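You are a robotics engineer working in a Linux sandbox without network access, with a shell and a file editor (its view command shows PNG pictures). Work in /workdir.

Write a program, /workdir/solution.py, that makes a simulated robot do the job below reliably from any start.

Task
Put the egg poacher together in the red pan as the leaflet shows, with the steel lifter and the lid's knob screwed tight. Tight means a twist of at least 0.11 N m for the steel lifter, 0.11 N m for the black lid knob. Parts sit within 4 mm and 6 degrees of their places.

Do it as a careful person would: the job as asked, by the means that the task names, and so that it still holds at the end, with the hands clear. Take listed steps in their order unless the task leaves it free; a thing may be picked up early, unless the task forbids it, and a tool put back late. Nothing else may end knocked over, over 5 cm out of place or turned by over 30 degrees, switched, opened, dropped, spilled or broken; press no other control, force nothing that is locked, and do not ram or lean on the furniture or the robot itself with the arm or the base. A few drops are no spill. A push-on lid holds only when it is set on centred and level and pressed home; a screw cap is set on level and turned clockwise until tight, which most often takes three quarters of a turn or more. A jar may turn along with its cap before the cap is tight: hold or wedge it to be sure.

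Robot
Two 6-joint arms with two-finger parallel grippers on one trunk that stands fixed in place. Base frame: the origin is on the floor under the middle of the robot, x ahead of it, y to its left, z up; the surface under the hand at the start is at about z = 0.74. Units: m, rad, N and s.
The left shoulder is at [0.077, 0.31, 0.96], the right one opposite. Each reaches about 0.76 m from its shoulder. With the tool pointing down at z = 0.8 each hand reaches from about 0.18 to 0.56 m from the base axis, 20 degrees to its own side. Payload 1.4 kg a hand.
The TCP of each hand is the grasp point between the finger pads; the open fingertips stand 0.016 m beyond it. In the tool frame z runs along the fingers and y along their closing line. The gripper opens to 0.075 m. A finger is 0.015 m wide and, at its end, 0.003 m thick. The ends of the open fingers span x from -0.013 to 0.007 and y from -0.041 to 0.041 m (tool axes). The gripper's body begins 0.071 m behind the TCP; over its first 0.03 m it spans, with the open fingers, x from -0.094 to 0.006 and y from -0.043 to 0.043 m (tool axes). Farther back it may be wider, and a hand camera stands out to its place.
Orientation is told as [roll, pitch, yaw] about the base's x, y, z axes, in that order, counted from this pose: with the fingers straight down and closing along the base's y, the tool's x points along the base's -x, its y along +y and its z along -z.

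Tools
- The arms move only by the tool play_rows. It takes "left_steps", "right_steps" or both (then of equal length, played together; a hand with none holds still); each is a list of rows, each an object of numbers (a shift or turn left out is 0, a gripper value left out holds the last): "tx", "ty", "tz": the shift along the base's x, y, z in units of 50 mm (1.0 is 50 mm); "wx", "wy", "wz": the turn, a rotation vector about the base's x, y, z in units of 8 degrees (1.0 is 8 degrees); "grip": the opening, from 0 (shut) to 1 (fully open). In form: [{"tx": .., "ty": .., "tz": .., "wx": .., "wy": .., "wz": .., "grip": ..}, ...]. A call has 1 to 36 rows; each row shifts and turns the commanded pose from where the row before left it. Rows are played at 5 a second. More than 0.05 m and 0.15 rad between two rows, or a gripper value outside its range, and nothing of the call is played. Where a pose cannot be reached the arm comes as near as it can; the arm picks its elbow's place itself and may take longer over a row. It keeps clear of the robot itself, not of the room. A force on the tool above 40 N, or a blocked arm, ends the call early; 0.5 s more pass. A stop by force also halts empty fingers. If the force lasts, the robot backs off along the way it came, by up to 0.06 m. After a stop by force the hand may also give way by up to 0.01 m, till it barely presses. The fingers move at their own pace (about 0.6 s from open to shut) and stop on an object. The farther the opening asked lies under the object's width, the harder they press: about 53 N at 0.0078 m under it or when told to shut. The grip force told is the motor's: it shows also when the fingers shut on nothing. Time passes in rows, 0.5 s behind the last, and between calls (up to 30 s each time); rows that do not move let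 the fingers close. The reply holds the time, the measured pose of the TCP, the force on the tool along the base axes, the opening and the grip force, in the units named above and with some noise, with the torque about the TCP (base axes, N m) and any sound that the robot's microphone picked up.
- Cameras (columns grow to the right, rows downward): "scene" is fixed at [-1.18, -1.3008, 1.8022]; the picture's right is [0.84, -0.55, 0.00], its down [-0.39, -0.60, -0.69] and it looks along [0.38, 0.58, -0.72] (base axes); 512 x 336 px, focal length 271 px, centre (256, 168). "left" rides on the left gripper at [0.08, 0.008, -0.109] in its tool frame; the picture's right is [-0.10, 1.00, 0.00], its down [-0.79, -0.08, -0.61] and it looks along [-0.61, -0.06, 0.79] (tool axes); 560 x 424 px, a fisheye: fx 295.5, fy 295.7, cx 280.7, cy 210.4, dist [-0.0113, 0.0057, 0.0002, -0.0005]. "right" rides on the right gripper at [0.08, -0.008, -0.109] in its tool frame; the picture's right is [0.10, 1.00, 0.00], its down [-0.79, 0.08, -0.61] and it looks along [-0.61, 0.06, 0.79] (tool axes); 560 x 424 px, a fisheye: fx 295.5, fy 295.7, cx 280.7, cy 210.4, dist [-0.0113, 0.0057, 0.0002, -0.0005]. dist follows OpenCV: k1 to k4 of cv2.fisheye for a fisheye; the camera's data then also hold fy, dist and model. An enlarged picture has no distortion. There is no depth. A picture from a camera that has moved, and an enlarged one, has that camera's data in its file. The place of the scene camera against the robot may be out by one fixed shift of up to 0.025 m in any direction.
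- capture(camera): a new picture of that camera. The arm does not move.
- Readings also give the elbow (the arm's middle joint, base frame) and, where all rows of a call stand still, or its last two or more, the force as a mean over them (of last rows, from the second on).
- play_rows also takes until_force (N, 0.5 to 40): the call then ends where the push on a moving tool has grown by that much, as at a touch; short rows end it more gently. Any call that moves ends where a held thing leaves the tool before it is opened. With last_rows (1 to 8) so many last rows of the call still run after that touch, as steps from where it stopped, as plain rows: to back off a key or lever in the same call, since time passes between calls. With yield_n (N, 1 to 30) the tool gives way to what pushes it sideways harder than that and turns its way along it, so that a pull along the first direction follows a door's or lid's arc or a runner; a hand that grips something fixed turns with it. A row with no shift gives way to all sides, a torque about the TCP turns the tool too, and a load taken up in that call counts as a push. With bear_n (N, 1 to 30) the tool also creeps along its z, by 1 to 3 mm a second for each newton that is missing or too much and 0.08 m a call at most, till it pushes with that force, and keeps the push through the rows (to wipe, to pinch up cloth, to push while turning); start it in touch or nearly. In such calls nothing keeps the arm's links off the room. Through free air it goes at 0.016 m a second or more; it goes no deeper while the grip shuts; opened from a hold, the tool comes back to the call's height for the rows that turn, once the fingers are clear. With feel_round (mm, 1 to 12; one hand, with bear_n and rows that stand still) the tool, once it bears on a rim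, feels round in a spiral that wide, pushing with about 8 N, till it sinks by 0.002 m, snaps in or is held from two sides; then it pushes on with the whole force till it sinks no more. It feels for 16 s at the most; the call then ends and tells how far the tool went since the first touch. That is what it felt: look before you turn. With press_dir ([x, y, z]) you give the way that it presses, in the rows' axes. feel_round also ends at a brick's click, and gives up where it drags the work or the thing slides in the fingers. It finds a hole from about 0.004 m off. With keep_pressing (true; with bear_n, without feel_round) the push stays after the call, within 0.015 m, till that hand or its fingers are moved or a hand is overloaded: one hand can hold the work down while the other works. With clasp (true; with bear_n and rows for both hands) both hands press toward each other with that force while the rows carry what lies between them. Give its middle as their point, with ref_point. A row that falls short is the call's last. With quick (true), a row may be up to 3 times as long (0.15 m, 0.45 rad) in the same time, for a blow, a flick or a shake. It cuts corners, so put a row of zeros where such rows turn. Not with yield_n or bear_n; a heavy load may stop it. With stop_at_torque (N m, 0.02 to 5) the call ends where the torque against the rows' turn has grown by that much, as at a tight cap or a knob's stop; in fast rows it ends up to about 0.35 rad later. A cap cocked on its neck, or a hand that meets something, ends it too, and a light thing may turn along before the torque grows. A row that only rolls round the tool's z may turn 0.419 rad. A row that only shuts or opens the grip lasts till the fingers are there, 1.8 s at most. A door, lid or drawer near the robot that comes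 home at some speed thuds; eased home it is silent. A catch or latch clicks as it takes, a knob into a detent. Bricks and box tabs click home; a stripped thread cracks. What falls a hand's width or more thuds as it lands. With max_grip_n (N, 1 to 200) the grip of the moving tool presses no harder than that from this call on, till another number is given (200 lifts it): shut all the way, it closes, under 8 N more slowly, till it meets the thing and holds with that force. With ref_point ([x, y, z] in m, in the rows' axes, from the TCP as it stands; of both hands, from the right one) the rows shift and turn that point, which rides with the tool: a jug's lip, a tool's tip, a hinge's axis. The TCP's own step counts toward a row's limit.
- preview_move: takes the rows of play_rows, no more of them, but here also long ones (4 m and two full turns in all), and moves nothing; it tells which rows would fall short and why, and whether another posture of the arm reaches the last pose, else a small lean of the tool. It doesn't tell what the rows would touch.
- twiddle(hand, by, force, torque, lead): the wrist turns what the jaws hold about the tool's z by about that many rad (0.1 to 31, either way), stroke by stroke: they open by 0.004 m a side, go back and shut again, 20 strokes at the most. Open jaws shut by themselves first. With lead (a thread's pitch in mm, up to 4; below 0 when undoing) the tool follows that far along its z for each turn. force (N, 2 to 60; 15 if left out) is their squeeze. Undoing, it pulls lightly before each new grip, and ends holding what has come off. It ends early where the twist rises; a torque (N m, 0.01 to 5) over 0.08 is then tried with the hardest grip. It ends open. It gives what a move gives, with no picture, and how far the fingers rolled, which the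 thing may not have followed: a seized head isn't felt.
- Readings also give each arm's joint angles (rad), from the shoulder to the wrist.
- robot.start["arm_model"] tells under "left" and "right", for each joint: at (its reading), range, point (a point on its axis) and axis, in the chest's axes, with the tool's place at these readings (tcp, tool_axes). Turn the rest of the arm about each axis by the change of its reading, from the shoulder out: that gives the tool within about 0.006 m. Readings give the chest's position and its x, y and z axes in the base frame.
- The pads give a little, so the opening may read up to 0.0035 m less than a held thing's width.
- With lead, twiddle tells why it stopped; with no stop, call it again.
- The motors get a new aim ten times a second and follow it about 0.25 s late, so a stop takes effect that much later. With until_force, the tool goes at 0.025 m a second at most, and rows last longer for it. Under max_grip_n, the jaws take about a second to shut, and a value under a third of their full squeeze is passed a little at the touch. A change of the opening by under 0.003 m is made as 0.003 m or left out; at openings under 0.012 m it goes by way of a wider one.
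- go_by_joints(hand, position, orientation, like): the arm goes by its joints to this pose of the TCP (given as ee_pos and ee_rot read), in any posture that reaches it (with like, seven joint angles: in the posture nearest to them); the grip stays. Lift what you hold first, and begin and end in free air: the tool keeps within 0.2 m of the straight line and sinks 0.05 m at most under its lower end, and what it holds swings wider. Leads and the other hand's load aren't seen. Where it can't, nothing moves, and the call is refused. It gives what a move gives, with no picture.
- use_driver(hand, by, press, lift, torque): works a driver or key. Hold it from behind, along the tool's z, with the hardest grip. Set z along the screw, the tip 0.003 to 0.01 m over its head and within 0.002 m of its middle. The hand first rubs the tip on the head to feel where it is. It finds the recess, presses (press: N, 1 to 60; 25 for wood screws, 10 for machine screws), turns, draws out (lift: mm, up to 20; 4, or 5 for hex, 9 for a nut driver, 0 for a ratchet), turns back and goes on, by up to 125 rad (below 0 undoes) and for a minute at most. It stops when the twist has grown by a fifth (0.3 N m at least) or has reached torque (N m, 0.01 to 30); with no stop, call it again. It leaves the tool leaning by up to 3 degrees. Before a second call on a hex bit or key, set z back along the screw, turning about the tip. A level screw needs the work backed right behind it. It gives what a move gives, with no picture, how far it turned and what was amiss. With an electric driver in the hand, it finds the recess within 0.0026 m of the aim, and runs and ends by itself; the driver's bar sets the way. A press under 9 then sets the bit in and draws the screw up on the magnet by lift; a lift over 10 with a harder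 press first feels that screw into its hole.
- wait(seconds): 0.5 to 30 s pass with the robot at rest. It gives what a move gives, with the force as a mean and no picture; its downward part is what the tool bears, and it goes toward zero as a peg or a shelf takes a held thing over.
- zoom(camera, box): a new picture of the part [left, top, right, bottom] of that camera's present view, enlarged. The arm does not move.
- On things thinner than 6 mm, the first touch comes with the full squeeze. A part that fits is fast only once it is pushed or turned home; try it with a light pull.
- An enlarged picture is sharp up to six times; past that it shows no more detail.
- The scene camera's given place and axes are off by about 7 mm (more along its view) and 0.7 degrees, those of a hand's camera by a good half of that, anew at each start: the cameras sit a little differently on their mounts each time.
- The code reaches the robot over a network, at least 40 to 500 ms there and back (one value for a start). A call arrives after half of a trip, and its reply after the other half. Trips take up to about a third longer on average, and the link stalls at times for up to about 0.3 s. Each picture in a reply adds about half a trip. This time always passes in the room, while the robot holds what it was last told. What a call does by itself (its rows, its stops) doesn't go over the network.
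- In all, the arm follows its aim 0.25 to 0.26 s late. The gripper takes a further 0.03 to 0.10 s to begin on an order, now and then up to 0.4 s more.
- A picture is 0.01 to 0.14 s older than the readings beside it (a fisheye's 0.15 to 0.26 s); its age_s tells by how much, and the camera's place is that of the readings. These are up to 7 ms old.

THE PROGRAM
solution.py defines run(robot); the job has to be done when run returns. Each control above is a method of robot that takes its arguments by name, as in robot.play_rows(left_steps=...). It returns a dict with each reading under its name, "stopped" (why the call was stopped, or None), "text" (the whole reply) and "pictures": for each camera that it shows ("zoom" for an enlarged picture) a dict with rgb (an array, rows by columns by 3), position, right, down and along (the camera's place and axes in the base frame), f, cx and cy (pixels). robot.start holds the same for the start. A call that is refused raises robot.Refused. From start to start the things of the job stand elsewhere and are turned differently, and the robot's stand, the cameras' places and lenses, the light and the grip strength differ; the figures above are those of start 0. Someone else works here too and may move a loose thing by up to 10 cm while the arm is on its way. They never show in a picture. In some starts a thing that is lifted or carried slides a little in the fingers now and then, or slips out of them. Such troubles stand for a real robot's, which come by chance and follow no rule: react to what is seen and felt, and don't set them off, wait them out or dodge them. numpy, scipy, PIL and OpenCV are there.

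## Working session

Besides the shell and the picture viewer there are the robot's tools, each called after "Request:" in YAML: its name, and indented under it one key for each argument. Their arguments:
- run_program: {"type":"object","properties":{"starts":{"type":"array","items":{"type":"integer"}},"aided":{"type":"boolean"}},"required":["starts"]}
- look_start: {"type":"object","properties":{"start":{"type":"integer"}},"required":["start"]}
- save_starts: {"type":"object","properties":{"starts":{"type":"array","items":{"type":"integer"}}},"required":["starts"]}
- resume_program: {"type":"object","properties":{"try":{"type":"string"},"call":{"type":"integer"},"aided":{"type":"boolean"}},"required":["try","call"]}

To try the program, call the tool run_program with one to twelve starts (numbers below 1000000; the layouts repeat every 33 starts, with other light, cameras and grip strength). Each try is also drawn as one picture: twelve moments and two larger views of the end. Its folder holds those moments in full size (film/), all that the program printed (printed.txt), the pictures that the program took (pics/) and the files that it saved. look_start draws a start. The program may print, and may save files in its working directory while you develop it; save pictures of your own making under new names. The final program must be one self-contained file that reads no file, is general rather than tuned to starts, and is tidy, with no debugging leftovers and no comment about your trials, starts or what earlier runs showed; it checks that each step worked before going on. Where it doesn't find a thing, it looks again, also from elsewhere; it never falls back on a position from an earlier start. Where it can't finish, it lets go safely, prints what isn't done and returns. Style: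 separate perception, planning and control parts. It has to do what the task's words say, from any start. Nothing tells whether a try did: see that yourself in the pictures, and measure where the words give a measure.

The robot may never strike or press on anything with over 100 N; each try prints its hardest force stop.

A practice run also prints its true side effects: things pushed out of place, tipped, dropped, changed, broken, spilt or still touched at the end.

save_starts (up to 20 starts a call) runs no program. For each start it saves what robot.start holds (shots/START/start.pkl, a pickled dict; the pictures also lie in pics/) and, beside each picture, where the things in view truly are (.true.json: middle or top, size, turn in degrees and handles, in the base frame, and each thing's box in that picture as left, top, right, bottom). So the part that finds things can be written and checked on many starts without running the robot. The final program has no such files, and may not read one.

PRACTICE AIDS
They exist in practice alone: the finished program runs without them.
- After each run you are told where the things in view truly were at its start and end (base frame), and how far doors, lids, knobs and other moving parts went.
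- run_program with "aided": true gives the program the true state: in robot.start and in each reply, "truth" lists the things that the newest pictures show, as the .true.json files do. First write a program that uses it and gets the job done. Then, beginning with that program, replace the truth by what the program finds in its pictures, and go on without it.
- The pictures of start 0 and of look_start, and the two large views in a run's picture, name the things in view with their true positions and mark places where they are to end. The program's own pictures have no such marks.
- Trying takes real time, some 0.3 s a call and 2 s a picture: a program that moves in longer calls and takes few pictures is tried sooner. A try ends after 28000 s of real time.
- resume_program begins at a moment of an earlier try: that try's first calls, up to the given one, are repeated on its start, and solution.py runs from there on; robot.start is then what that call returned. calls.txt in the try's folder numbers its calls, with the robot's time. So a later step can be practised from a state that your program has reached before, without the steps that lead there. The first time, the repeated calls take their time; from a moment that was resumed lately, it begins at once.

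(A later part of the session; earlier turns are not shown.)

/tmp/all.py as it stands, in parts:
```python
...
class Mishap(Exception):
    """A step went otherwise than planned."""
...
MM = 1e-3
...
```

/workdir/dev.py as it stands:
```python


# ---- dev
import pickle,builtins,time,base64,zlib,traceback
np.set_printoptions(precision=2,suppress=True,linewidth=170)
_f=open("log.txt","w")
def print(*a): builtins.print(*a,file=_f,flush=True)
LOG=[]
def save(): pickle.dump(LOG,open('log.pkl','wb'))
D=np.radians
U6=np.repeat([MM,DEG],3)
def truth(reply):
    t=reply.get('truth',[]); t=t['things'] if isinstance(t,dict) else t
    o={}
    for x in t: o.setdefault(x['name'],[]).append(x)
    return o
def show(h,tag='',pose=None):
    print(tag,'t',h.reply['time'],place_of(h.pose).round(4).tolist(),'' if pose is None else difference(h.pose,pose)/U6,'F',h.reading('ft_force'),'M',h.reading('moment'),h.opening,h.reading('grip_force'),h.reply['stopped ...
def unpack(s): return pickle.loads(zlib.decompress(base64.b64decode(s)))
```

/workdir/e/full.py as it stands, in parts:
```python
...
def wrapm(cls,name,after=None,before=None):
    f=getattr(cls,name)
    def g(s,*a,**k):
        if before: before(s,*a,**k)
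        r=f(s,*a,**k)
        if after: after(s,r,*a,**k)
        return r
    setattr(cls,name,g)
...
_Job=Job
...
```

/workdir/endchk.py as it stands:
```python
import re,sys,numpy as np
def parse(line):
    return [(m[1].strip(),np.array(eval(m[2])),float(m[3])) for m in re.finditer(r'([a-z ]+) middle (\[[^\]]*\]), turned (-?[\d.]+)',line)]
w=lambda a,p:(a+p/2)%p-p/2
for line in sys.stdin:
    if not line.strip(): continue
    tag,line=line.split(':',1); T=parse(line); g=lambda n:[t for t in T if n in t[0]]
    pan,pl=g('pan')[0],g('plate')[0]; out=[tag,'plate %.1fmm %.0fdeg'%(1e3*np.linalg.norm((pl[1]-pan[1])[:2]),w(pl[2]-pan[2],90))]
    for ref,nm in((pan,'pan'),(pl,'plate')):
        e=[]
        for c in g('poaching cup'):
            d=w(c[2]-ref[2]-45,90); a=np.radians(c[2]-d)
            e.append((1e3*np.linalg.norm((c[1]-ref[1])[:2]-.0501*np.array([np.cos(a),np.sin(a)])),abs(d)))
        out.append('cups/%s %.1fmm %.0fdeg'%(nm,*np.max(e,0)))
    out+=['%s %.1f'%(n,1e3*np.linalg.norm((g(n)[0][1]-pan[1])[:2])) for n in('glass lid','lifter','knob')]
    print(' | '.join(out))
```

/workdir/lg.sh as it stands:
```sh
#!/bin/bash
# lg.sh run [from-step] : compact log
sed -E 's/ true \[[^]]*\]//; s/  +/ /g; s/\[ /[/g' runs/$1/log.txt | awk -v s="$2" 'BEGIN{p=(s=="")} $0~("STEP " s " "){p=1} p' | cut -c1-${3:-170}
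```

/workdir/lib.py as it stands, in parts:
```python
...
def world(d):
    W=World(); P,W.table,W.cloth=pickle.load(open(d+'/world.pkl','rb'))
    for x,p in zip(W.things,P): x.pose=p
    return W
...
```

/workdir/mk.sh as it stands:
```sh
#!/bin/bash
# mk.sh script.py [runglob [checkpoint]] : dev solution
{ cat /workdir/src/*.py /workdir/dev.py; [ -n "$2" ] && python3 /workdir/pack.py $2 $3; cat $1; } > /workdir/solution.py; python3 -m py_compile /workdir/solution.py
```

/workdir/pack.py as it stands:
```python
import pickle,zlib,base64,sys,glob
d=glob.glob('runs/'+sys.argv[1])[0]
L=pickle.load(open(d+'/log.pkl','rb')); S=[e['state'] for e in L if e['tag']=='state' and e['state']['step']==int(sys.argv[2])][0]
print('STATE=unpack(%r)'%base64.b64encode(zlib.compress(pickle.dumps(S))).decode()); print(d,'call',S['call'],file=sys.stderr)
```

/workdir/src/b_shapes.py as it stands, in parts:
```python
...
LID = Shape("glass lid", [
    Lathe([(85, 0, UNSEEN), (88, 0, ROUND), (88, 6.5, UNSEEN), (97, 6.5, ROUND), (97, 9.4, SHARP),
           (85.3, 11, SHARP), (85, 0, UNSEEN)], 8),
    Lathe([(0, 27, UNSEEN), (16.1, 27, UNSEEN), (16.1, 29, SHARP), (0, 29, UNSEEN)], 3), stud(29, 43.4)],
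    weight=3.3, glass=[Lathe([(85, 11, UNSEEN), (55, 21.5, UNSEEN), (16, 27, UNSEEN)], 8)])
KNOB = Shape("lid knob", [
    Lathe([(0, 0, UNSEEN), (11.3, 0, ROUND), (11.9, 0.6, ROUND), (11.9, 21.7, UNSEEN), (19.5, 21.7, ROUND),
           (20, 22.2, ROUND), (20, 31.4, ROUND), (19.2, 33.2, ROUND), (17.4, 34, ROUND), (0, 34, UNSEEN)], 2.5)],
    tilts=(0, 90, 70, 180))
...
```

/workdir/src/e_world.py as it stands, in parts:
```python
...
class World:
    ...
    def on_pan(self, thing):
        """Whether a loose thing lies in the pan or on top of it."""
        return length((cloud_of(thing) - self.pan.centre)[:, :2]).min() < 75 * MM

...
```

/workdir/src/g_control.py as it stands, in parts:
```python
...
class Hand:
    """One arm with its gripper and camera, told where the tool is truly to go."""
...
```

Request:
run_program:
  starts: [188,189,190,191,192,193,194,195]

```text
start 188: the program ran to its end; ended at 1613 s after 997 calls; force stops 0; side effects: none; picture: runs/057_start188/film.png
truly, at the start (base frame, m): red poacher pan middle [0.484, 0.04, 0.774], turned -90.0 degrees; cup plate middle [0.475, 0.4, 0.767], turned -89.0 degrees; poaching cup middle [0.439, 0.218, 0.773], turned -73.0 degrees; poaching cup middle [0.311, 0.286, 0.773], turned 126.0 degrees; poaching cup middle [0.556, -0.116, 0.773], turned 69.0 degrees; poaching cup middle [0.281, -0.083, 0.763], turned -156.0 degrees; glass lid middle [0.485, -0.301, 0.773], turned -90.0 degrees; steel lifter middle [0.314, 0.121, 0.752], turned 53.0 degrees; black lid knob middle [0.345, -0.252, 0.767], turned -116.0 degrees; cream draining board middle [0.439, -0.255, 0.745], turned -90.0 degrees; grey draining board middle [0.427, 0.352, 0.749], turned -89.0 degrees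; leaflet middle [0.735, 0.035, 0.873], turned -89.0 degrees
truly, at the end (base frame, m): red poacher pan middle [0.487, 0.039, 0.774], turned -90.0 degrees; cup plate middle [0.485, 0.038, 0.788], turned -90.0 degrees; poaching cup middle [0.52, 0.003, 0.778], turned -43.0 degrees; poaching cup middle [0.451, 0.074, 0.778], turned 133.0 degrees; poaching cup middle [0.522, 0.074, 0.778], turned 44.0 degrees; poaching cup middle [0.449, 0.002, 0.778], turned -137.0 degrees; glass lid middle [0.485, 0.04, 0.824], turned -46.0 degrees; steel lifter middle [0.485, 0.038, 0.799], turned 87.0 degrees; black lid knob middle [0.485, 0.04, 0.848], turned -29.0 degrees; grey draining board middle [0.427, 0.352, 0.749], turned -89.0 degrees; cream draining board middle [0.439, -0.255, 0.745], turned -90.0 degrees; napkin middle [0.626, -0.52, 0.763], its own corners [[0.633, -0.535, 0.741], [0.689, -0.601, 0.745], [0.702, -0.529, 0.771], [0.507, -0.433, 0.743]], 23% lying open
Mishap: something is in the way of the steel lifter.
Mishap: the cup isn't where it was expected.
The egg poacher is put together.

start 189: the program ran to its end; ended at 1375 s after 925 calls; force stops 0; side effects: none; picture: runs/057_start189/film.png
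truly, at the start (base frame, m): red poacher pan middle [0.53, 0.048, 0.774], turned -92.0 degrees; cup plate middle [0.52, 0.385, 0.767], turned -87.0 degrees; poaching cup middle [0.347, 0.328, 0.773], turned 43.0 degrees; poaching cup middle [0.318, 0.161, 0.763], turned -13.0 degrees; poaching cup middle [0.475, -0.128, 0.773], turned -169.0 degrees; poaching cup middle [0.297, -0.272, 0.769], turned 59.0 degrees; glass lid middle [0.59, -0.293, 0.773], turned -90.0 degrees; steel lifter middle [0.545, 0.218, 0.762], turned 118.0 degrees; black lid knob middle [0.449, -0.335, 0.767], turned 1.0 degrees; cream draining board middle [0.461, -0.254, 0.745], turned -86.0 degrees; grey draining board middle [0.474, 0.334, 0.749], turned -87.0 degrees
truly, at the end (base frame, m): red poacher pan middle [0.532, 0.043, 0.774], turned -92.0 degrees; cup plate middle [0.531, 0.043, 0.788], turned -92.0 degrees; poaching cup middle [0.565, 0.006, 0.778], turned -47.0 degrees; poaching cup middle [0.568, 0.077, 0.778], turned 43.0 degrees; poaching cup middle [0.495, 0.008, 0.778], turned -137.0 degrees; poaching cup middle [0.497, 0.079, 0.778], turned 134.0 degrees; glass lid middle [0.531, 0.044, 0.824], turned -52.0 degrees; steel lifter middle [0.531, 0.043, 0.799], turned -116.0 degrees; black lid knob middle [0.531, 0.044, 0.848], turned 38.0 degrees; grey draining board middle [0.474, 0.334, 0.749], turned -87.0 degrees; cream draining board middle [0.461, -0.254, 0.745], turned -86.0 degrees
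The egg poacher is put together.

start 190: the program ran to its end; ended at 1590 s after 1073 calls; force stops 0; side effects: none; picture: runs/057_start190/film.png
truly, at the start (base frame, m): red poacher pan middle [0.484, 0.04, 0.774], turned -90.0 degrees; cup plate middle [0.474, 0.394, 0.767], turned -93.0 degrees; poaching cup middle [0.288, -0.035, 0.763], turned -162.0 degrees; poaching cup middle [0.304, 0.313, 0.773], turned -73.0 degrees; poaching cup middle [0.42, -0.136, 0.773], turned 136.0 degrees; poaching cup middle [0.295, -0.291, 0.773], turned -157.0 degrees; glass lid middle [0.485, -0.301, 0.773], turned -90.0 degrees; steel lifter middle [0.296, 0.049, 0.752], turned -32.0 degrees; black lid knob middle [0.511, -0.164, 0.767], turned 52.0 degrees; cream draining board middle [0.439, -0.255, 0.745], turned -90.0 degrees; grey draining board middle [0.423, 0.348, 0.749], turned -93.0 degrees
truly, at the end (base frame, m): red poacher pan middle [0.486, 0.039, 0.774], turned -90.0 degrees; cup plate middle [0.485, 0.039, 0.788], turned -90.0 degrees; poaching cup middle [0.449, 0.003, 0.778], turned -136.0 degrees; poaching cup middle [0.449, 0.075, 0.778], turned 133.0 degrees; poaching cup middle [0.519, 0.004, 0.778], turned -43.0 degrees; poaching cup middle [0.52, 0.075, 0.778], turned 46.0 degrees; glass lid middle [0.485, 0.04, 0.824], turned -62.0 degrees; steel lifter middle [0.485, 0.039, 0.799], turned -140.0 degrees; black lid knob middle [0.485, 0.04, 0.848], turned 80.0 degrees; grey draining board middle [0.423, 0.348, 0.749], turned -93.0 degrees; cream draining board middle [0.439, -0.255, 0.745], turned -90.0 degrees; napkin middle [0.626, -0.52, 0.763], its own corners [[0.633, -0.535, 0.741], [0.689, -0.601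, 0.745], [0.702, -0.529, 0.771], [0.507, -0.433, 0.743]], 23% lying open
The egg poacher is put together.

start 191: the program ran to its end; ended at 1572 s after 870 calls; force stops 0; side effects: none; picture: runs/057_start191/film.png
truly, at the start (base frame, m): red poacher pan middle [0.484, 0.19, 0.774], turned -90.0 degrees; cup plate middle [0.487, 0.533, 0.767], turned -90.0 degrees; poaching cup middle [0.269, 0.372, 0.768], turned 78.0 degrees; poaching cup middle [0.366, 0.321, 0.769], turned -99.0 degrees; poaching cup middle [0.396, 0.033, 0.773], turned 89.0 degrees; poaching cup middle [0.316, -0.159, 0.773], turned -117.0 degrees; glass lid middle [0.485, -0.151, 0.773], turned -90.0 degrees; steel lifter middle [0.249, 0.462, 0.752], turned 167.0 degrees; black lid knob middle [0.469, 0.006, 0.767], turned -3.0 degrees; cream draining board middle [0.439, -0.105, 0.745], turned -90.0 degrees; grey draining board middle [0.439, 0.485, 0.749], turned -90.0 degrees; leaflet middle [0.717, 0.161, 0.873], turned -89.0 degrees
truly, at the end (base frame, m): red poacher pan middle [0.486, 0.189, 0.774], turned -90.0 degrees; cup plate middle [0.487, 0.188, 0.788], turned -90.0 degrees; poaching cup middle [0.524, 0.223, 0.778], turned 45.0 degrees; poaching cup middle [0.452, 0.154, 0.778], turned -137.0 degrees; poaching cup middle [0.452, 0.224, 0.778], turned 136.0 degrees; poaching cup middle [0.522, 0.152, 0.778], turned -45.0 degrees; glass lid middle [0.488, 0.188, 0.824], turned -60.0 degrees; steel lifter middle [0.487, 0.188, 0.799], turned 153.0 degrees; black lid knob middle [0.488, 0.188, 0.848], turned 22.0 degrees; grey draining board middle [0.439, 0.485, 0.749], turned -90.0 degrees; napkin middle [0.627, -0.37, 0.763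], its own corners [[0.633, -0.385, 0.741], [0.69, -0.451, 0.745], [0.702, -0.379, 0.771], [0.507, -0.283, 0.743]], 23% lying open
The egg poacher is put together.

start 192: the program ran to its end; ended at 1724 s after 1157 calls; force stops 0; side effects: none; picture: runs/057_start192/film.png
truly, at the start (base frame, m): red poacher pan middle [0.534, 0.14, 0.774], turned -90.0 degrees; cup plate middle [0.521, 0.479, 0.767], turned -95.0 degrees; poaching cup middle [0.393, 0.297, 0.773], turned -6.0 degrees; poaching cup middle [0.289, 0.495, 0.763], turned -101.0 degrees; poaching cup middle [0.35, -0.012, 0.773], turned 100.0 degrees; poaching cup middle [0.357, -0.225, 0.773], turned 175.0 degrees; glass lid middle [0.535, -0.201, 0.773], turned -90.0 degrees; steel lifter middle [0.638, 0.259, 0.752], turned -180.0 degrees; black lid knob middle [0.535, -0.028, 0.767], turned -68.0 degrees; cream draining board middle [0.489, -0.155, 0.745], turned -90.0 degrees; grey draining board middle [0.469, 0.435, 0.749], turned -95.0 degrees
truly, at the end (base frame, m): red poacher pan middle [0.537, 0.138, 0.774], turned -90.0 degrees; cup plate middle [0.535, 0.137, 0.788], turned -90.0 degrees; poaching cup middle [0.57, 0.102, 0.778], turned -44.0 degrees; poaching cup middle [0.499, 0.173, 0.778], turned 135.0 degrees; poaching cup middle [0.499, 0.101, 0.778], turned -137.0 degrees; poaching cup middle [0.571, 0.173, 0.778], turned 46.0 degrees; glass lid middle [0.536, 0.139, 0.824], turned -76.0 degrees; steel lifter middle [0.535, 0.137, 0.799], turned -42.0 degrees; black lid knob middle [0.536, 0.139, 0.848], turned -94.0 degrees; grey draining board middle [0.469, 0.435, 0.749], turned -95.0 degrees; cream draining board middle [0.489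, -0.155, 0.745], turned -90.0 degrees
Mishap: the cup isn't where it was expected.
The egg poacher is put together.

start 193: the program ran to its end; ended at 1492 s after 950 calls; force stops 0; side effects: none; picture: runs/057_start193/film.png
truly, at the start (base frame, m): red poacher pan middle [0.484, 0.04, 0.774], turned -90.0 degrees; cup plate middle [0.488, 0.378, 0.767], turned -89.0 degrees; poaching cup middle [0.283, -0.08, 0.763], turned 53.0 degrees; poaching cup middle [0.289, 0.159, 0.767], turned 104.0 degrees; poaching cup middle [0.381, -0.09, 0.769], turned -93.0 degrees; poaching cup middle [0.308, -0.25, 0.773], turned -94.0 degrees; glass lid middle [0.495, -0.248, 0.773], turned 88.0 degrees; steel lifter middle [0.361, 0.317, 0.762], turned -42.0 degrees; black lid knob middle [0.505, -0.079, 0.757], turned 10.0 degrees; cream draining board middle [0.439, -0.255, 0.745], turned -90.0 degrees; grey draining board middle [0.441, 0.329, 0.749], turned -89.0 degrees
truly, at the end (base frame, m): red poacher pan middle [0.482, 0.063, 0.774], turned -91.0 degrees; cup plate middle [0.481, 0.063, 0.788], turned -91.0 degrees; poaching cup middle [0.445, 0.1, 0.778], turned 134.0 degrees; poaching cup middle [0.517, 0.099, 0.778], turned 43.0 degrees; poaching cup middle [0.446, 0.028, 0.778], turned -135.0 degrees; poaching cup middle [0.516, 0.028, 0.778], turned -45.0 degrees; glass lid middle [0.482, 0.063, 0.824], turned 116.0 degrees; steel lifter middle [0.481, 0.063, 0.799], turned 157.0 degrees; black lid knob middle [0.482, 0.063, 0.848], turned -45.0 degrees; grey draining board middle [0.441, 0.329, 0.749], turned -89.0 degrees; cream draining board middle [0.439, -0.255, 0.745], turned -90.0 degrees; napkin middle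 [0.626, -0.52, 0.763], its own corners [[0.633, -0.535, 0.741], [0.689, -0.601, 0.745], [0.702, -0.529, 0.771], [0.507, -0.433, 0.743]], 23% lying open
The egg poacher is put together.

start 194: the program ran to its end; ended at 1526 s after 944 calls; force stops 0; side effects: none; picture: runs/057_start194/film.png
truly, at the start (base frame, m): red poacher pan middle [0.531, 0.086, 0.774], turned -90.0 degrees; cup plate middle [0.537, 0.433, 0.767], turned -90.0 degrees; poaching cup middle [0.382, 0.259, 0.773], turned 137.0 degrees; poaching cup middle [0.589, 0.243, 0.773], turned 61.0 degrees; poaching cup middle [0.338, 0.075, 0.763], turned 16.0 degrees; poaching cup middle [0.363, -0.083, 0.773], turned 165.0 degrees; glass lid middle [0.537, -0.249, 0.773], turned -90.0 degrees; steel lifter middle [0.306, 0.42, 0.752], turned 31.0 degrees; black lid knob middle [0.366, -0.201, 0.767], turned -5.0 degrees; cream draining board middle [0.491, -0.203, 0.745], turned -90.0 degrees; grey draining board middle [0.489, 0.385, 0.749], turned -90.0 degrees
truly, at the end (base frame, m): red poacher pan middle [0.532, 0.087, 0.774], turned -90.0 degrees; cup plate middle [0.53, 0.087, 0.788], turned -91.0 degrees; poaching cup middle [0.496, 0.122, 0.778], turned 134.0 degrees; poaching cup middle [0.567, 0.121, 0.778], turned 43.0 degrees; poaching cup middle [0.566, 0.05, 0.778], turned -46.0 degrees; poaching cup middle [0.495, 0.052, 0.778], turned -138.0 degrees; glass lid middle [0.531, 0.088, 0.824], turned -66.0 degrees; steel lifter middle [0.53, 0.087, 0.799], turned 51.0 degrees; black lid knob middle [0.531, 0.088, 0.848], turned 5.0 degrees; grey draining board middle [0.489, 0.385, 0.749], turned -90.0 degrees; cream draining board middle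 [0.491, -0.203, 0.745], turned -90.0 degrees
Mishap: the cup isn't where it was expected.
Mishap: stopped in row 6 (left hand): the held thing left the tool; the commanded pose is now the measured one.
The egg poacher is put together.

start 195: the program ran to its end; ended at 1794 s after 1082 calls; force stops 0; side effects: none; picture: runs/057_start195/film.png
truly, at the start (base frame, m): red poacher pan middle [0.534, 0.19, 0.774], turned -90.0 degrees; cup plate middle [0.539, 0.536, 0.767], turned -90.0 degrees; poaching cup middle [0.324, 0.229, 0.763], turned -30.0 degrees; poaching cup middle [0.518, 0.355, 0.773], turned -117.0 degrees; poaching cup middle [0.487, -0.002, 0.773], turned 90.0 degrees; poaching cup middle [0.357, 0.074, 0.763], turned -6.0 degrees; glass lid middle [0.535, -0.151, 0.773], turned -90.0 degrees; steel lifter middle [0.627, 0.394, 0.762], turned -125.0 degrees; black lid knob middle [0.593, 0.105, 0.757], turned 142.0 degrees; cream draining board middle [0.489, -0.105, 0.745], turned -90.0 degrees; grey draining board middle [0.491, 0.489, 0.749], turned -90.0 degrees; leaflet middle [0.781, 0.21, 0.873], turned -88.0 degrees
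truly, at the end (base frame, m): red poacher pan middle [0.525, 0.216, 0.774], turned -90.0 degrees; cup plate middle [0.525, 0.217, 0.788], turned -91.0 degrees; poaching cup middle [0.561, 0.253, 0.778], turned 44.0 degrees; poaching cup middle [0.491, 0.253, 0.778], turned 134.0 degrees; poaching cup middle [0.49, 0.183, 0.778], turned -137.0 degrees; poaching cup middle [0.559, 0.181, 0.778], turned -45.0 degrees; glass lid middle [0.525, 0.216, 0.824], turned -61.0 degrees; steel lifter middle [0.525, 0.217, 0.799], turned 160.0 degrees; black lid knob middle [0.525, 0.216, 0.848], turned -18.0 degrees; grey draining board middle [0.491, 0.489, 0.749], turned -90.0 degrees
The egg poacher is put together.
```

```bash
cd /workdir; python3 endchk.py <<'E'
188: red poacher pan middle [0.487, 0.039, 0.774], turned -90.0 degrees; cup plate middle [0.485, 0.038, 0.788], turned -90.0 degrees; poaching cup middle [0.52, 0.003, 0.778], turned -43.0 degrees; poaching cup middle [0.451, 0.074, 0.778], turned 133.0 degrees; poaching cup middle [0.522, 0.074, 0.778], turned 44.0 degrees; poaching cup middle [0.449, 0.002, 0.778], turned -137.0 degrees; glass lid middle [0.485, 0.04, 0.824], turned -46.0 degrees; steel lifter middle [0.485, 0.038, 0.799], turned 87.0 degrees; black lid knob middle [0.485, 0.04, 0.848], turned -29.0 degrees
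189: red poacher pan middle [0.532, 0.043, 0.774], turned -92.0 degrees; cup plate middle [0.531, 0.043, 0.788], turned -92.0 degrees; poaching cup middle [0.565, 0.006, 0.778], turned -47.0 degrees; poaching cup middle [0.568, 0.077, 0.778], turned 43.0 degrees; poaching cup middle [0.495, 0.008, 0.778], turned -137.0 degrees; poaching cup middle [0.497, 0.079, 0.778], turned 134.0 degrees; glass lid middle [0.531, 0.044, 0.824], turned -52.0 degrees; steel lifter middle [0.531, 0.043, 0.799], turned -116.0 degrees; black lid knob middle [0.531, 0.044, 0.848], turned 38.0 degrees
190: red poacher pan middle [0.486, 0.039, 0.774], turned -90.0 degrees; cup plate middle [0.485, 0.039, 0.788], turned -90.0 degrees; poaching cup middle [0.449, 0.003, 0.778], turned -136.0 degrees; poaching cup middle [0.449, 0.075, 0.778], turned 133.0 degrees; poaching cup middle [0.519, 0.004, 0.778], turned -43.0 degrees; poaching cup middle [0.52, 0.075, 0.778], turned 46.0 degrees; glass lid middle [0.485, 0.04, 0.824], turned -62.0 degrees; steel lifter middle [0.485, 0.039, 0.799], turned -140.0 degrees; black lid knob middle [0.485, 0.04, 0.848], turned 80.0 degrees
191: red poacher pan middle [0.486, 0.189, 0.774], turned -90.0 degrees; cup plate middle [0.487, 0.188, 0.788], turned -90.0 degrees; poaching cup middle [0.524, 0.223, 0.778], turned 45.0 degrees; poaching cup middle [0.452, 0.154, 0.778], turned -137.0 degrees; poaching cup middle [0.452, 0.224, 0.778], turned 136.0 degrees; poaching cup middle [0.522, 0.152, 0.778], turned -45.0 degrees; glass lid middle [0.488, 0.188, 0.824], turned -60.0 degrees; steel lifter middle [0.487, 0.188, 0.799], turned 153.0 degrees; black lid knob middle [0.488, 0.188, 0.848], turned 22.0 degrees
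192: red poacher pan middle [0.537, 0.138, 0.774], turned -90.0 degrees; cup plate middle [0.535, 0.137, 0.788], turned -90.0 degrees; poaching cup middle [0.57, 0.102, 0.778], turned -44.0 degrees; poaching cup middle [0.499, 0.173, 0.778], turned 135.0 degrees; poaching cup middle [0.499, 0.101, 0.778], turned -137.0 degrees; poaching cup middle [0.571, 0.173, 0.778], turned 46.0 degrees; glass lid middle [0.536, 0.139, 0.824], turned -76.0 degrees; steel lifter middle [0.535, 0.137, 0.799], turned -42.0 degrees; black lid knob middle [0.536, 0.139, 0.848], turned -94.0 degrees
193: red poacher pan middle [0.482, 0.063, 0.774], turned -91.0 degrees; cup plate middle [0.481, 0.063, 0.788], turned -91.0 degrees; poaching cup middle [0.445, 0.1, 0.778], turned 134.0 degrees; poaching cup middle [0.517, 0.099, 0.778], turned 43.0 degrees; poaching cup middle [0.446, 0.028, 0.778], turned -135.0 degrees; poaching cup middle [0.516, 0.028, 0.778], turned -45.0 degrees; glass lid middle [0.482, 0.063, 0.824], turned 116.0 degrees; steel lifter middle [0.481, 0.063, 0.799], turned 157.0 degrees; black lid knob middle [0.482, 0.063, 0.848], turned -45.0 degrees
194: red poacher pan middle [0.532, 0.087, 0.774], turned -90.0 degrees; cup plate middle [0.53, 0.087, 0.788], turned -91.0 degrees; poaching cup middle [0.496, 0.122, 0.778], turned 134.0 degrees; poaching cup middle [0.567, 0.121, 0.778], turned 43.0 degrees; poaching cup middle [0.566, 0.05, 0.778], turned -46.0 degrees; poaching cup middle [0.495, 0.052, 0.778], turned -138.0 degrees; glass lid middle [0.531, 0.088, 0.824], turned -66.0 degrees; steel lifter middle [0.53, 0.087, 0.799], turned 51.0 degrees; black lid knob middle [0.531, 0.088, 0.848], turned 5.0 degrees
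195: red poacher pan middle [0.525, 0.216, 0.774], turned -90.0 degrees; cup plate middle [0.525, 0.217, 0.788], turned -91.0 degrees; poaching cup middle [0.561, 0.253, 0.778], turned 44.0 degrees; poaching cup middle [0.491, 0.253, 0.778], turned 134.0 degrees; poaching cup middle [0.49, 0.183, 0.778], turned -137.0 degrees; poaching cup middle [0.559, 0.181, 0.778], turned -45.0 degrees; glass lid middle [0.525, 0.216, 0.824], turned -61.0 degrees; steel lifter middle [0.525, 0.217, 0.799], turned 160.0 degrees; black lid knob middle [0.525, 0.216, 0.848], turned -18.0 degrees
E
md5sum solution.py
```

```text
188 | plate 2.2mm 0deg | cups/pan 3.0mm 2deg | cups/plate 1.7mm 2deg | glass lid 2.2 | lifter 2.2 | knob 2.2
189 | plate 1.0mm 0deg | cups/pan 1.2mm 1deg | cups/plate 1.1mm 1deg | glass lid 1.4 | lifter 1.0 | knob 1.4
190 | plate 1.0mm 0deg | cups/pan 2.5mm 2deg | cups/plate 1.5mm 2deg | glass lid 1.4 | lifter 1.0 | knob 1.4
191 | plate 1.4mm 0deg | cups/pan 2.9mm 2deg | cups/plate 1.6mm 2deg | glass lid 2.2 | lifter 1.4 | knob 2.2
192 | plate 2.2mm 0deg | cups/pan 3.0mm 2deg | cups/plate 0.8mm 2deg | glass lid 1.4 | lifter 2.2 | knob 1.4
193 | plate 1.0mm 0deg | cups/pan 2.4mm 1deg | cups/plate 1.5mm 1deg | glass lid 0.0 | lifter 1.0 | knob 0.0
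194 | plate 2.0mm -1deg | cups/pan 2.1mm 3deg | cups/plate 1.5mm 2deg | glass lid 1.4 | lifter 2.0 | knob 1.4
195 | plate 1.0mm -1deg | cups/pan 2.5mm 2deg | cups/plate 1.3mm 1deg | glass lid 0.0 | lifter 1.0 | knob 0.0
1c847ac7be0012b9881c40b078bfa59a  solution.py
```

View /workdir/runs/057_start194/film.png

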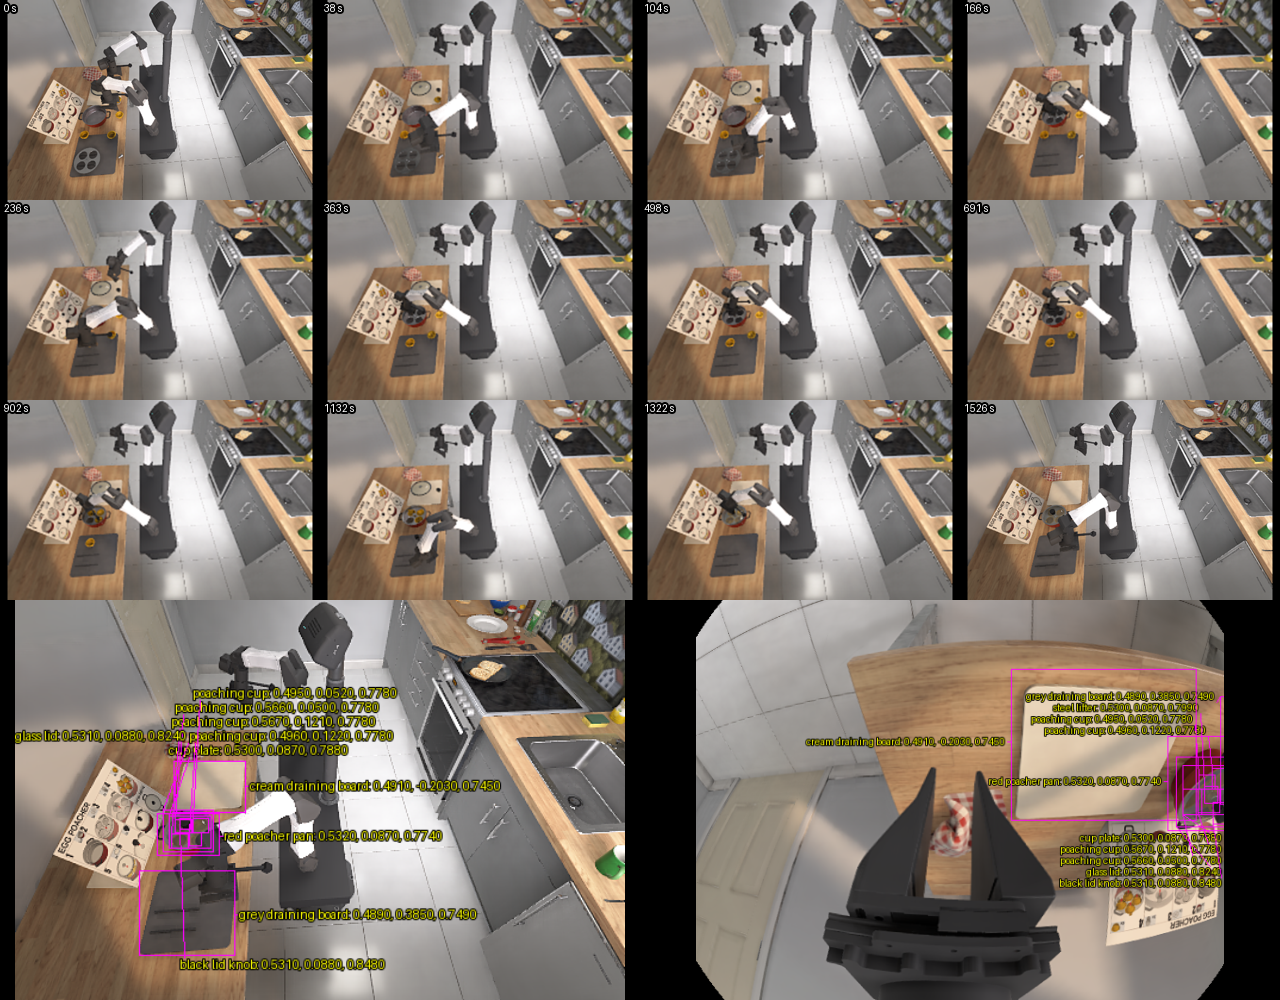

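Request:
run_program:
  starts: [196,197,198,199]

```text
start 196: the program ran to its end; ended at 1754 s after 1114 calls; force stops 0; side effects: none; picture: runs/058_start196/film.png
truly, at the start (base frame, m): red poacher pan middle [0.534, 0.04, 0.774], turned -90.0 degrees; cup plate middle [0.514, 0.397, 0.767], turned -95.0 degrees; poaching cup middle [0.476, 0.25, 0.773], turned 158.0 degrees; poaching cup middle [0.336, 0.284, 0.773], turned 48.0 degrees; poaching cup middle [0.342, 0.019, 0.763], turned 80.0 degrees; poaching cup middle [0.318, -0.277, 0.768], turned -42.0 degrees; glass lid middle [0.535, -0.301, 0.773], turned -90.0 degrees; steel lifter middle [0.713, 0.352, 0.752], turned 37.0 degrees; black lid knob middle [0.371, -0.082, 0.757], turned 91.0 degrees; cream draining board middle [0.489, -0.255, 0.745], turned -90.0 degrees; grey draining board middle [0.463, 0.353, 0.749], turned -95.0 degrees
truly, at the end (base frame, m): red poacher pan middle [0.539, 0.03, 0.774], turned -89.0 degrees; cup plate middle [0.539, 0.03, 0.788], turned -90.0 degrees; poaching cup middle [0.503, 0.065, 0.778], turned 134.0 degrees; poaching cup middle [0.573, -0.006, 0.778], turned -45.0 degrees; poaching cup middle [0.575, 0.064, 0.778], turned 47.0 degrees; poaching cup middle [0.503, -0.006, 0.778], turned -136.0 degrees; glass lid middle [0.54, 0.031, 0.824], turned -59.0 degrees; steel lifter middle [0.539, 0.03, 0.799], turned 15.0 degrees; black lid knob middle [0.54, 0.031, 0.848], turned 103.0 degrees; grey draining board middle [0.463, 0.353, 0.749], turned -95.0 degrees; cream draining board middle [0.489, -0.255, 0.745], turned -90.0 degrees
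Mishap: the leaflet or a board isn't clearly seen.
The egg poacher is put together.

start 197: the program ran to its end; ended at 1577 s after 874 calls; force stops 0; side effects: none; picture: runs/058_start197/film.png
truly, at the start (base frame, m): red poacher pan middle [0.534, 0.14, 0.774], turned -90.0 degrees; cup plate middle [0.504, 0.501, 0.767], turned -88.0 degrees; poaching cup middle [0.363, 0.325, 0.773], turned -115.0 degrees; poaching cup middle [0.345, 0.441, 0.773], turned -108.0 degrees; poaching cup middle [0.343, 0.069, 0.763], turned 163.0 degrees; poaching cup middle [0.324, -0.22, 0.769], turned -98.0 degrees; glass lid middle [0.535, -0.201, 0.773], turned -90.0 degrees; steel lifter middle [0.477, 0.303, 0.762], turned 172.0 degrees; black lid knob middle [0.31, -0.049, 0.757], turned 103.0 degrees; cream draining board middle [0.489, -0.155, 0.745], turned -90.0 degrees; grey draining board middle [0.458, 0.452, 0.749], turned -88.0 degrees
truly, at the end (base frame, m): red poacher pan middle [0.535, 0.14, 0.774], turned -90.0 degrees; cup plate middle [0.534, 0.14, 0.788], turned -90.0 degrees; poaching cup middle [0.569, 0.176, 0.778], turned 45.0 degrees; poaching cup middle [0.498, 0.104, 0.778], turned -135.0 degrees; poaching cup middle [0.498, 0.175, 0.778], turned 135.0 degrees; poaching cup middle [0.568, 0.105, 0.778], turned -43.0 degrees; glass lid middle [0.534, 0.141, 0.824], turned -64.0 degrees; steel lifter middle [0.534, 0.14, 0.799], turned -137.0 degrees; black lid knob middle [0.534, 0.141, 0.848], turned 140.0 degrees; grey draining board middle [0.458, 0.452, 0.749], turned -88.0 degrees; cream draining board middle [0.489, -0.155, 0.745], turned -90.0 degrees
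The egg poacher is put together.

start 198: the program ran to its end; ended at 1582 s after 1000 calls; force stops 0; side effects: none; picture: runs/058_start198/film.png
truly, at the start (base frame, m): red poacher pan middle [0.484, 0.09, 0.774], turned -90.0 degrees; cup plate middle [0.486, 0.445, 0.767], turned -88.0 degrees; poaching cup middle [0.33, 0.277, 0.773], turned 139.0 degrees; poaching cup middle [0.282, 0.173, 0.763], turned 163.0 degrees; poaching cup middle [0.267, -0.24, 0.767], turned 77.0 degrees; poaching cup middle [0.26, -0.07, 0.763], turned 46.0 degrees; glass lid middle [0.485, -0.251, 0.773], turned -90.0 degrees; steel lifter middle [0.433, 0.306, 0.762], turned 102.0 degrees; black lid knob middle [0.514, -0.095, 0.767], turned 45.0 degrees; cream draining board middle [0.439, -0.205, 0.745], turned -90.0 degrees; grey draining board middle [0.44, 0.395, 0.749], turned -88.0 degrees; napkin middle [0.626, -0.47, 0.763], its own corners [[0.633, -0.485, 0.741], [0.689, -0.551, 0.745], [0.702, -0.479, 0.771], [0.507, -0.383, 0.743]], 23% lying open
truly, at the end (base frame, m): red poacher pan middle [0.484, 0.09, 0.774], turned -90.0 degrees; cup plate middle [0.483, 0.091, 0.788], turned -90.0 degrees; poaching cup middle [0.447, 0.055, 0.778], turned -136.0 degrees; poaching cup middle [0.447, 0.127, 0.778], turned 135.0 degrees; poaching cup middle [0.518, 0.057, 0.778], turned -43.0 degrees; poaching cup middle [0.518, 0.128, 0.778], turned 44.0 degrees; glass lid middle [0.484, 0.09, 0.824], turned -50.0 degrees; steel lifter middle [0.483, 0.091, 0.799], turned 89.0 degrees; black lid knob middle [0.484, 0.09, 0.848], turned 70.0 degrees; grey draining board middle [0.44, 0.395, 0.749], turned -88.0 degrees; cream draining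 board middle [0.439, -0.205, 0.745], turned -90.0 degrees; napkin middle [0.626, -0.47, 0.763], its own corners [[0.633, -0.485, 0.741], [0.689, -0.551, 0.745], [0.702, -0.479, 0.771], [0.507, -0.383, 0.743]], 23% lying open
The egg poacher is put together.

start 199: the program ran to its end; ended at 1695 s after 1127 calls; force stops 0; side effects: none; picture: runs/058_start199/film.png
truly, at the start (base frame, m): red poacher pan middle [0.534, 0.09, 0.774], turned -90.0 degrees; cup plate middle [0.515, 0.417, 0.767], turned -85.0 degrees; poaching cup middle [0.537, 0.263, 0.773], turned -88.0 degrees; poaching cup middle [0.36, 0.286, 0.773], turned 102.0 degrees; poaching cup middle [0.333, -0.074, 0.773], turned -5.0 degrees; poaching cup middle [0.479, -0.072, 0.773], turned 168.0 degrees; glass lid middle [0.537, -0.24, 0.773], turned -87.0 degrees; steel lifter middle [0.381, 0.087, 0.752], turned -75.0 degrees; black lid knob middle [0.605, -0.067, 0.767], turned 160.0 degrees; cream draining board middle [0.489, -0.196, 0.745], turned -87.0 degrees; grey draining board middle [0.471, 0.366, 0.749], turned -85.0 degrees
truly, at the end (base frame, m): red poacher pan middle [0.534, 0.089, 0.774], turned -90.0 degrees; cup plate middle [0.534, 0.089, 0.788], turned -90.0 degrees; poaching cup middle [0.499, 0.054, 0.778], turned -137.0 degrees; poaching cup middle [0.499, 0.125, 0.778], turned 135.0 degrees; poaching cup middle [0.569, 0.054, 0.778], turned -46.0 degrees; poaching cup middle [0.57, 0.125, 0.778], turned 46.0 degrees; glass lid middle [0.533, 0.089, 0.824], turned -61.0 degrees; steel lifter middle [0.534, 0.089, 0.799], turned -158.0 degrees; black lid knob middle [0.533, 0.089, 0.848], turned 178.0 degrees; grey draining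 board middle [0.471, 0.366, 0.749], turned -85.0 degrees; cream draining board middle [0.489, -0.196, 0.745], turned -87.0 degrees
The egg poacher is put together.
```

```bash
cd /workdir; python3 endchk.py <<'E'
196: red poacher pan middle [0.539, 0.03, 0.774], turned -89.0 degrees; cup plate middle [0.539, 0.03, 0.788], turned -90.0 degrees; poaching cup middle [0.503, 0.065, 0.778], turned 134.0 degrees; poaching cup middle [0.573, -0.006, 0.778], turned -45.0 degrees; poaching cup middle [0.575, 0.064, 0.778], turned 47.0 degrees; poaching cup middle [0.503, -0.006, 0.778], turned -136.0 degrees; glass lid middle [0.54, 0.031, 0.824], turned -59.0 degrees; steel lifter middle [0.539, 0.03, 0.799], turned 15.0 degrees; black lid knob middle [0.54, 0.031, 0.848], turned 103.0 degrees
197: red poacher pan middle [0.535, 0.14, 0.774], turned -90.0 degrees; cup plate middle [0.534, 0.14, 0.788], turned -90.0 degrees; poaching cup middle [0.569, 0.176, 0.778], turned 45.0 degrees; poaching cup middle [0.498, 0.104, 0.778], turned -135.0 degrees; poaching cup middle [0.498, 0.175, 0.778], turned 135.0 degrees; poaching cup middle [0.568, 0.105, 0.778], turned -43.0 degrees; glass lid middle [0.534, 0.141, 0.824], turned -64.0 degrees; steel lifter middle [0.534, 0.14, 0.799], turned -137.0 degrees; black lid knob middle [0.534, 0.141, 0.848], turned 140.0 degrees
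198: red poacher pan middle [0.484, 0.09, 0.774], turned -90.0 degrees; cup plate middle [0.483, 0.091, 0.788], turned -90.0 degrees; poaching cup middle [0.447, 0.055, 0.778], turned -136.0 degrees; poaching cup middle [0.447, 0.127, 0.778], turned 135.0 degrees; poaching cup middle [0.518, 0.057, 0.778], turned -43.0 degrees; poaching cup middle [0.518, 0.128, 0.778], turned 44.0 degrees; glass lid middle [0.484, 0.09, 0.824], turned -50.0 degrees; steel lifter middle [0.483, 0.091, 0.799], turned 89.0 degrees; black lid knob middle [0.484, 0.09, 0.848], turned 70.0 degrees
199: red poacher pan middle [0.534, 0.089, 0.774], turned -90.0 degrees; cup plate middle [0.534, 0.089, 0.788], turned -90.0 degrees; poaching cup middle [0.499, 0.054, 0.778], turned -137.0 degrees; poaching cup middle [0.499, 0.125, 0.778], turned 135.0 degrees; poaching cup middle [0.569, 0.054, 0.778], turned -46.0 degrees; poaching cup middle [0.57, 0.125, 0.778], turned 46.0 degrees; glass lid middle [0.533, 0.089, 0.824], turned -61.0 degrees; steel lifter middle [0.534, 0.089, 0.799], turned -158.0 degrees; black lid knob middle [0.533, 0.089, 0.848], turned 178.0 degrees
E
{ cat e/full.py; cat <<'E'
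_run2=run
def run(robot):
    done=set()
    def once(k):
        if k in done: return False
        done.add(k); print('  INJECT',k); return True
    td=Hand.touch_down
    def touch_down(h,p):
        r=td(h,p); L=JOB[0].load
        if L and L.thing.shape is KNOB and JOB[0].world.on_pan(L.thing) and once('down knob'): return 3*MM
        return r
    Hand.touch_down=touch_down
    sd=_Job.set_down
    def set_down(J,P,aside=False):
        if P.shape is LID and once('wait'): raise Mishap('injected')
        return sd(J,P,aside)
    _Job.set_down=set_down
    td0=_Job.to_do
    _Job.to_do=lambda J:[s for s in td0(J) if 'cups' not in s[0] and 'a cup' not in s[0]]
    _run2(robot)
wrapm(_Job,'put_back',lambda J,r:r and print('  PUT BACK'))
E
} > e/inj2.py; grep -c "if thing in W.things else -1" e/inj2.py; ./mk.sh e/inj2.py 056_start184 6; sed -n 533,536p runs/056_start184/calls.txt
```

```text
196 | plate 0.0mm -1deg | cups/pan 2.4mm 2deg | cups/plate 1.5mm 2deg | glass lid 1.4 | lifter 0.0 | knob 1.4
197 | plate 1.0mm 0deg | cups/pan 2.5mm 2deg | cups/plate 1.5mm 2deg | glass lid 1.4 | lifter 1.0 | knob 1.4
198 | plate 1.4mm 0deg | cups/pan 2.9mm 2deg | cups/plate 1.6mm 2deg | glass lid 0.0 | lifter 1.4 | knob 0.0
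199 | plate 0.0mm 0deg | cups/pan 0.8mm 2deg | cups/plate 0.8mm 2deg | glass lid 1.0 | lifter 0.0 | knob 1.0
1
533 924.0 s zoom
534 924.6 s zoom
535 926.0 s play_rows
536 928.3 s play_rowsruns/056_start184 call 534
```

Request:
resume_program:
  try: "056_start184"
  call: 534
  aided: true

```text
start 184: the program ran to its end; ended at 2373 s after 826 calls; force stops 0; side effects: none; picture: runs/059_start184/film.png
truly, at the start (base frame, m): red poacher pan middle [0.484, 0.14, 0.774], turned -90.0 degrees; cup plate middle [0.46, 0.5, 0.767], turned -90.0 degrees; poaching cup middle [0.293, 0.212, 0.763], turned 27.0 degrees; poaching cup middle [0.422, 0.326, 0.773], turned 83.0 degrees; poaching cup middle [0.288, 0.009, 0.768], turned 95.0 degrees; poaching cup middle [0.418, -0.047, 0.773], turned -23.0 degrees; glass lid middle [0.485, -0.201, 0.773], turned -90.0 degrees; steel lifter middle [0.545, 0.318, 0.762], turned -76.0 degrees; black lid knob middle [0.55, -0.009, 0.767], turned 77.0 degrees; cream draining board middle [0.439, -0.155, 0.745], turned -90.0 degrees; grey draining board middle [0.413, 0.451, 0.749], turned -90.0 degrees; leaflet middle [0.729, 0.16, 0.873], turned -92.0 degrees
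truly, at the end (base frame, m): red poacher pan middle [0.486, 0.138, 0.774], turned -90.0 degrees; cup plate middle [0.486, 0.136, 0.788], turned -90.0 degrees; poaching cup middle [0.293, 0.212, 0.763], turned 27.0 degrees; poaching cup middle [0.422, 0.326, 0.773], turned 83.0 degrees; poaching cup middle [0.287, 0.008, 0.768], turned 95.0 degrees; poaching cup middle [0.418, -0.047, 0.773], turned -23.0 degrees; glass lid middle [0.485, 0.138, 0.824], turned -54.0 degrees; steel lifter middle [0.486, 0.136, 0.799], turned -47.0 degrees; black lid knob middle [0.55, -0.009, 0.767], turned 77.0 degrees; grey draining board middle [0.413, 0.451, 0.749], turned -90.0 degrees; cream draining board middle [0.439, -0.155, 0.745], turned -90.0 degrees; napkin middle [0.626, -0.42, 0.763], its own corners [[0.633, -0.435, 0.741], [0.689, -0.501, 0.745], [0.702, -0.429, 0.771], [0.507, -0.333, 0.743]], 23% lying open
```

```bash
cd /workdir; cat src/*.py > solution.py; md5sum solution.py solution_057.py runs/058_start199/solution.py; r=$(ls runs | tail -1); echo $r; ./lg.sh $r | grep -B4 -A5 "PUT BACK\|INJECT down\|EXC" | cut -c1-140 | head -60; ./lg.sh $r | grep "STEP\|Mishap\|END\|LET GO\|Not done\|together\|TEXT\|STOPPED" | cut -c1-150
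```

```text
1c847ac7be0012b9881c40b078bfa59a  solution.py
1c847ac7be0012b9881c40b078bfa59a  solution_057.py
1c847ac7be0012b9881c40b078bfa59a  runs/058_start199/solution.py
059_start184
 #3 fit cup plate s0.78 moved [-0.4 -0.2 0.1 0.3 1.1 -0.2] y-0.1 t1.1 y-91 t2 err [-4.6 4.6 1. ]
 #4 fit cup plate s0.30 moved [7. 1.7 0.4 0. -0. -0.6] y-0.5 t0.0 y-91 t2 err [7.8 3. -36.7]
 approached [0.2 0. 0.1 -0. -0.1 0.1] F [0. -0.1 0.8]
 down 0.5 [1.5 -0.6 0.5 -0.1 -0.4 0.1] F [-0.8 1.3 -0.5]
 PUT BACK
 refit pan 5 0.75
 refit glass lid 5 0.71
 refit cup 5 0.63
 refit cup 5 0.76
 refit cup 5 0.72
[534 0s] STEP 6 set the steel lifter on its stud m3 cpu 1 mem 114
[605 1068s] STEP 7 screw the steel lifter tight m0 cpu 52 mem 385
[797 1422s] STEP 8 square the cup plate in the pan m0 cpu 56 mem 385
[799 1428s] STEP 9 put the lid on m0 cpu 57 mem 385
Mishap: injected.
[819 1457s] STEP 10 put the lid on m1 cpu 60 mem 385
Mishap: the pan isn't where it was expected.
[924 1594s] STEP 11 put the lid on m2 cpu 69 mem 385
Mishap: the pan isn't where it was expected.
[972 1679s] STEP 12 put the lid on m3 cpu 74 mem 397
Mishap: the pan isn't where it was expected.
[1020 1766s] STEP 13 put the lid on m4 cpu 80 mem 398
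Mishap: the pan isn't where it was expected.
[1068 1853s] STEP 14 put the lid on m5 cpu 86 mem 398
Mishap: the pan isn't where it was expected.
[1116 1941s] STEP 15 put the lid on m6 cpu 91 mem 398
Mishap: the pan isn't where it was expected.
[1164 2026s] STEP 16 put the lid on m7 cpu 96 mem 398
Mishap: the pan isn't where it was expected.
[1212 2110s] STEP 17 put the lid on m8 cpu 101 mem 400
Mishap: the pan isn't where it was expected.
[1260 2195s] STEP 18 put the lid on m9 cpu 107 mem 400
Mishap: the pan isn't where it was expected.
[1308 2279s] STEP 19 put the lid on m10 cpu 112 mem 406
Mishap: the pan isn't where it was expected.
Not done: put the lid on; set the knob on its stud; screw the knob tight.
[1360 2373s] END cpu 118 mem 406
```

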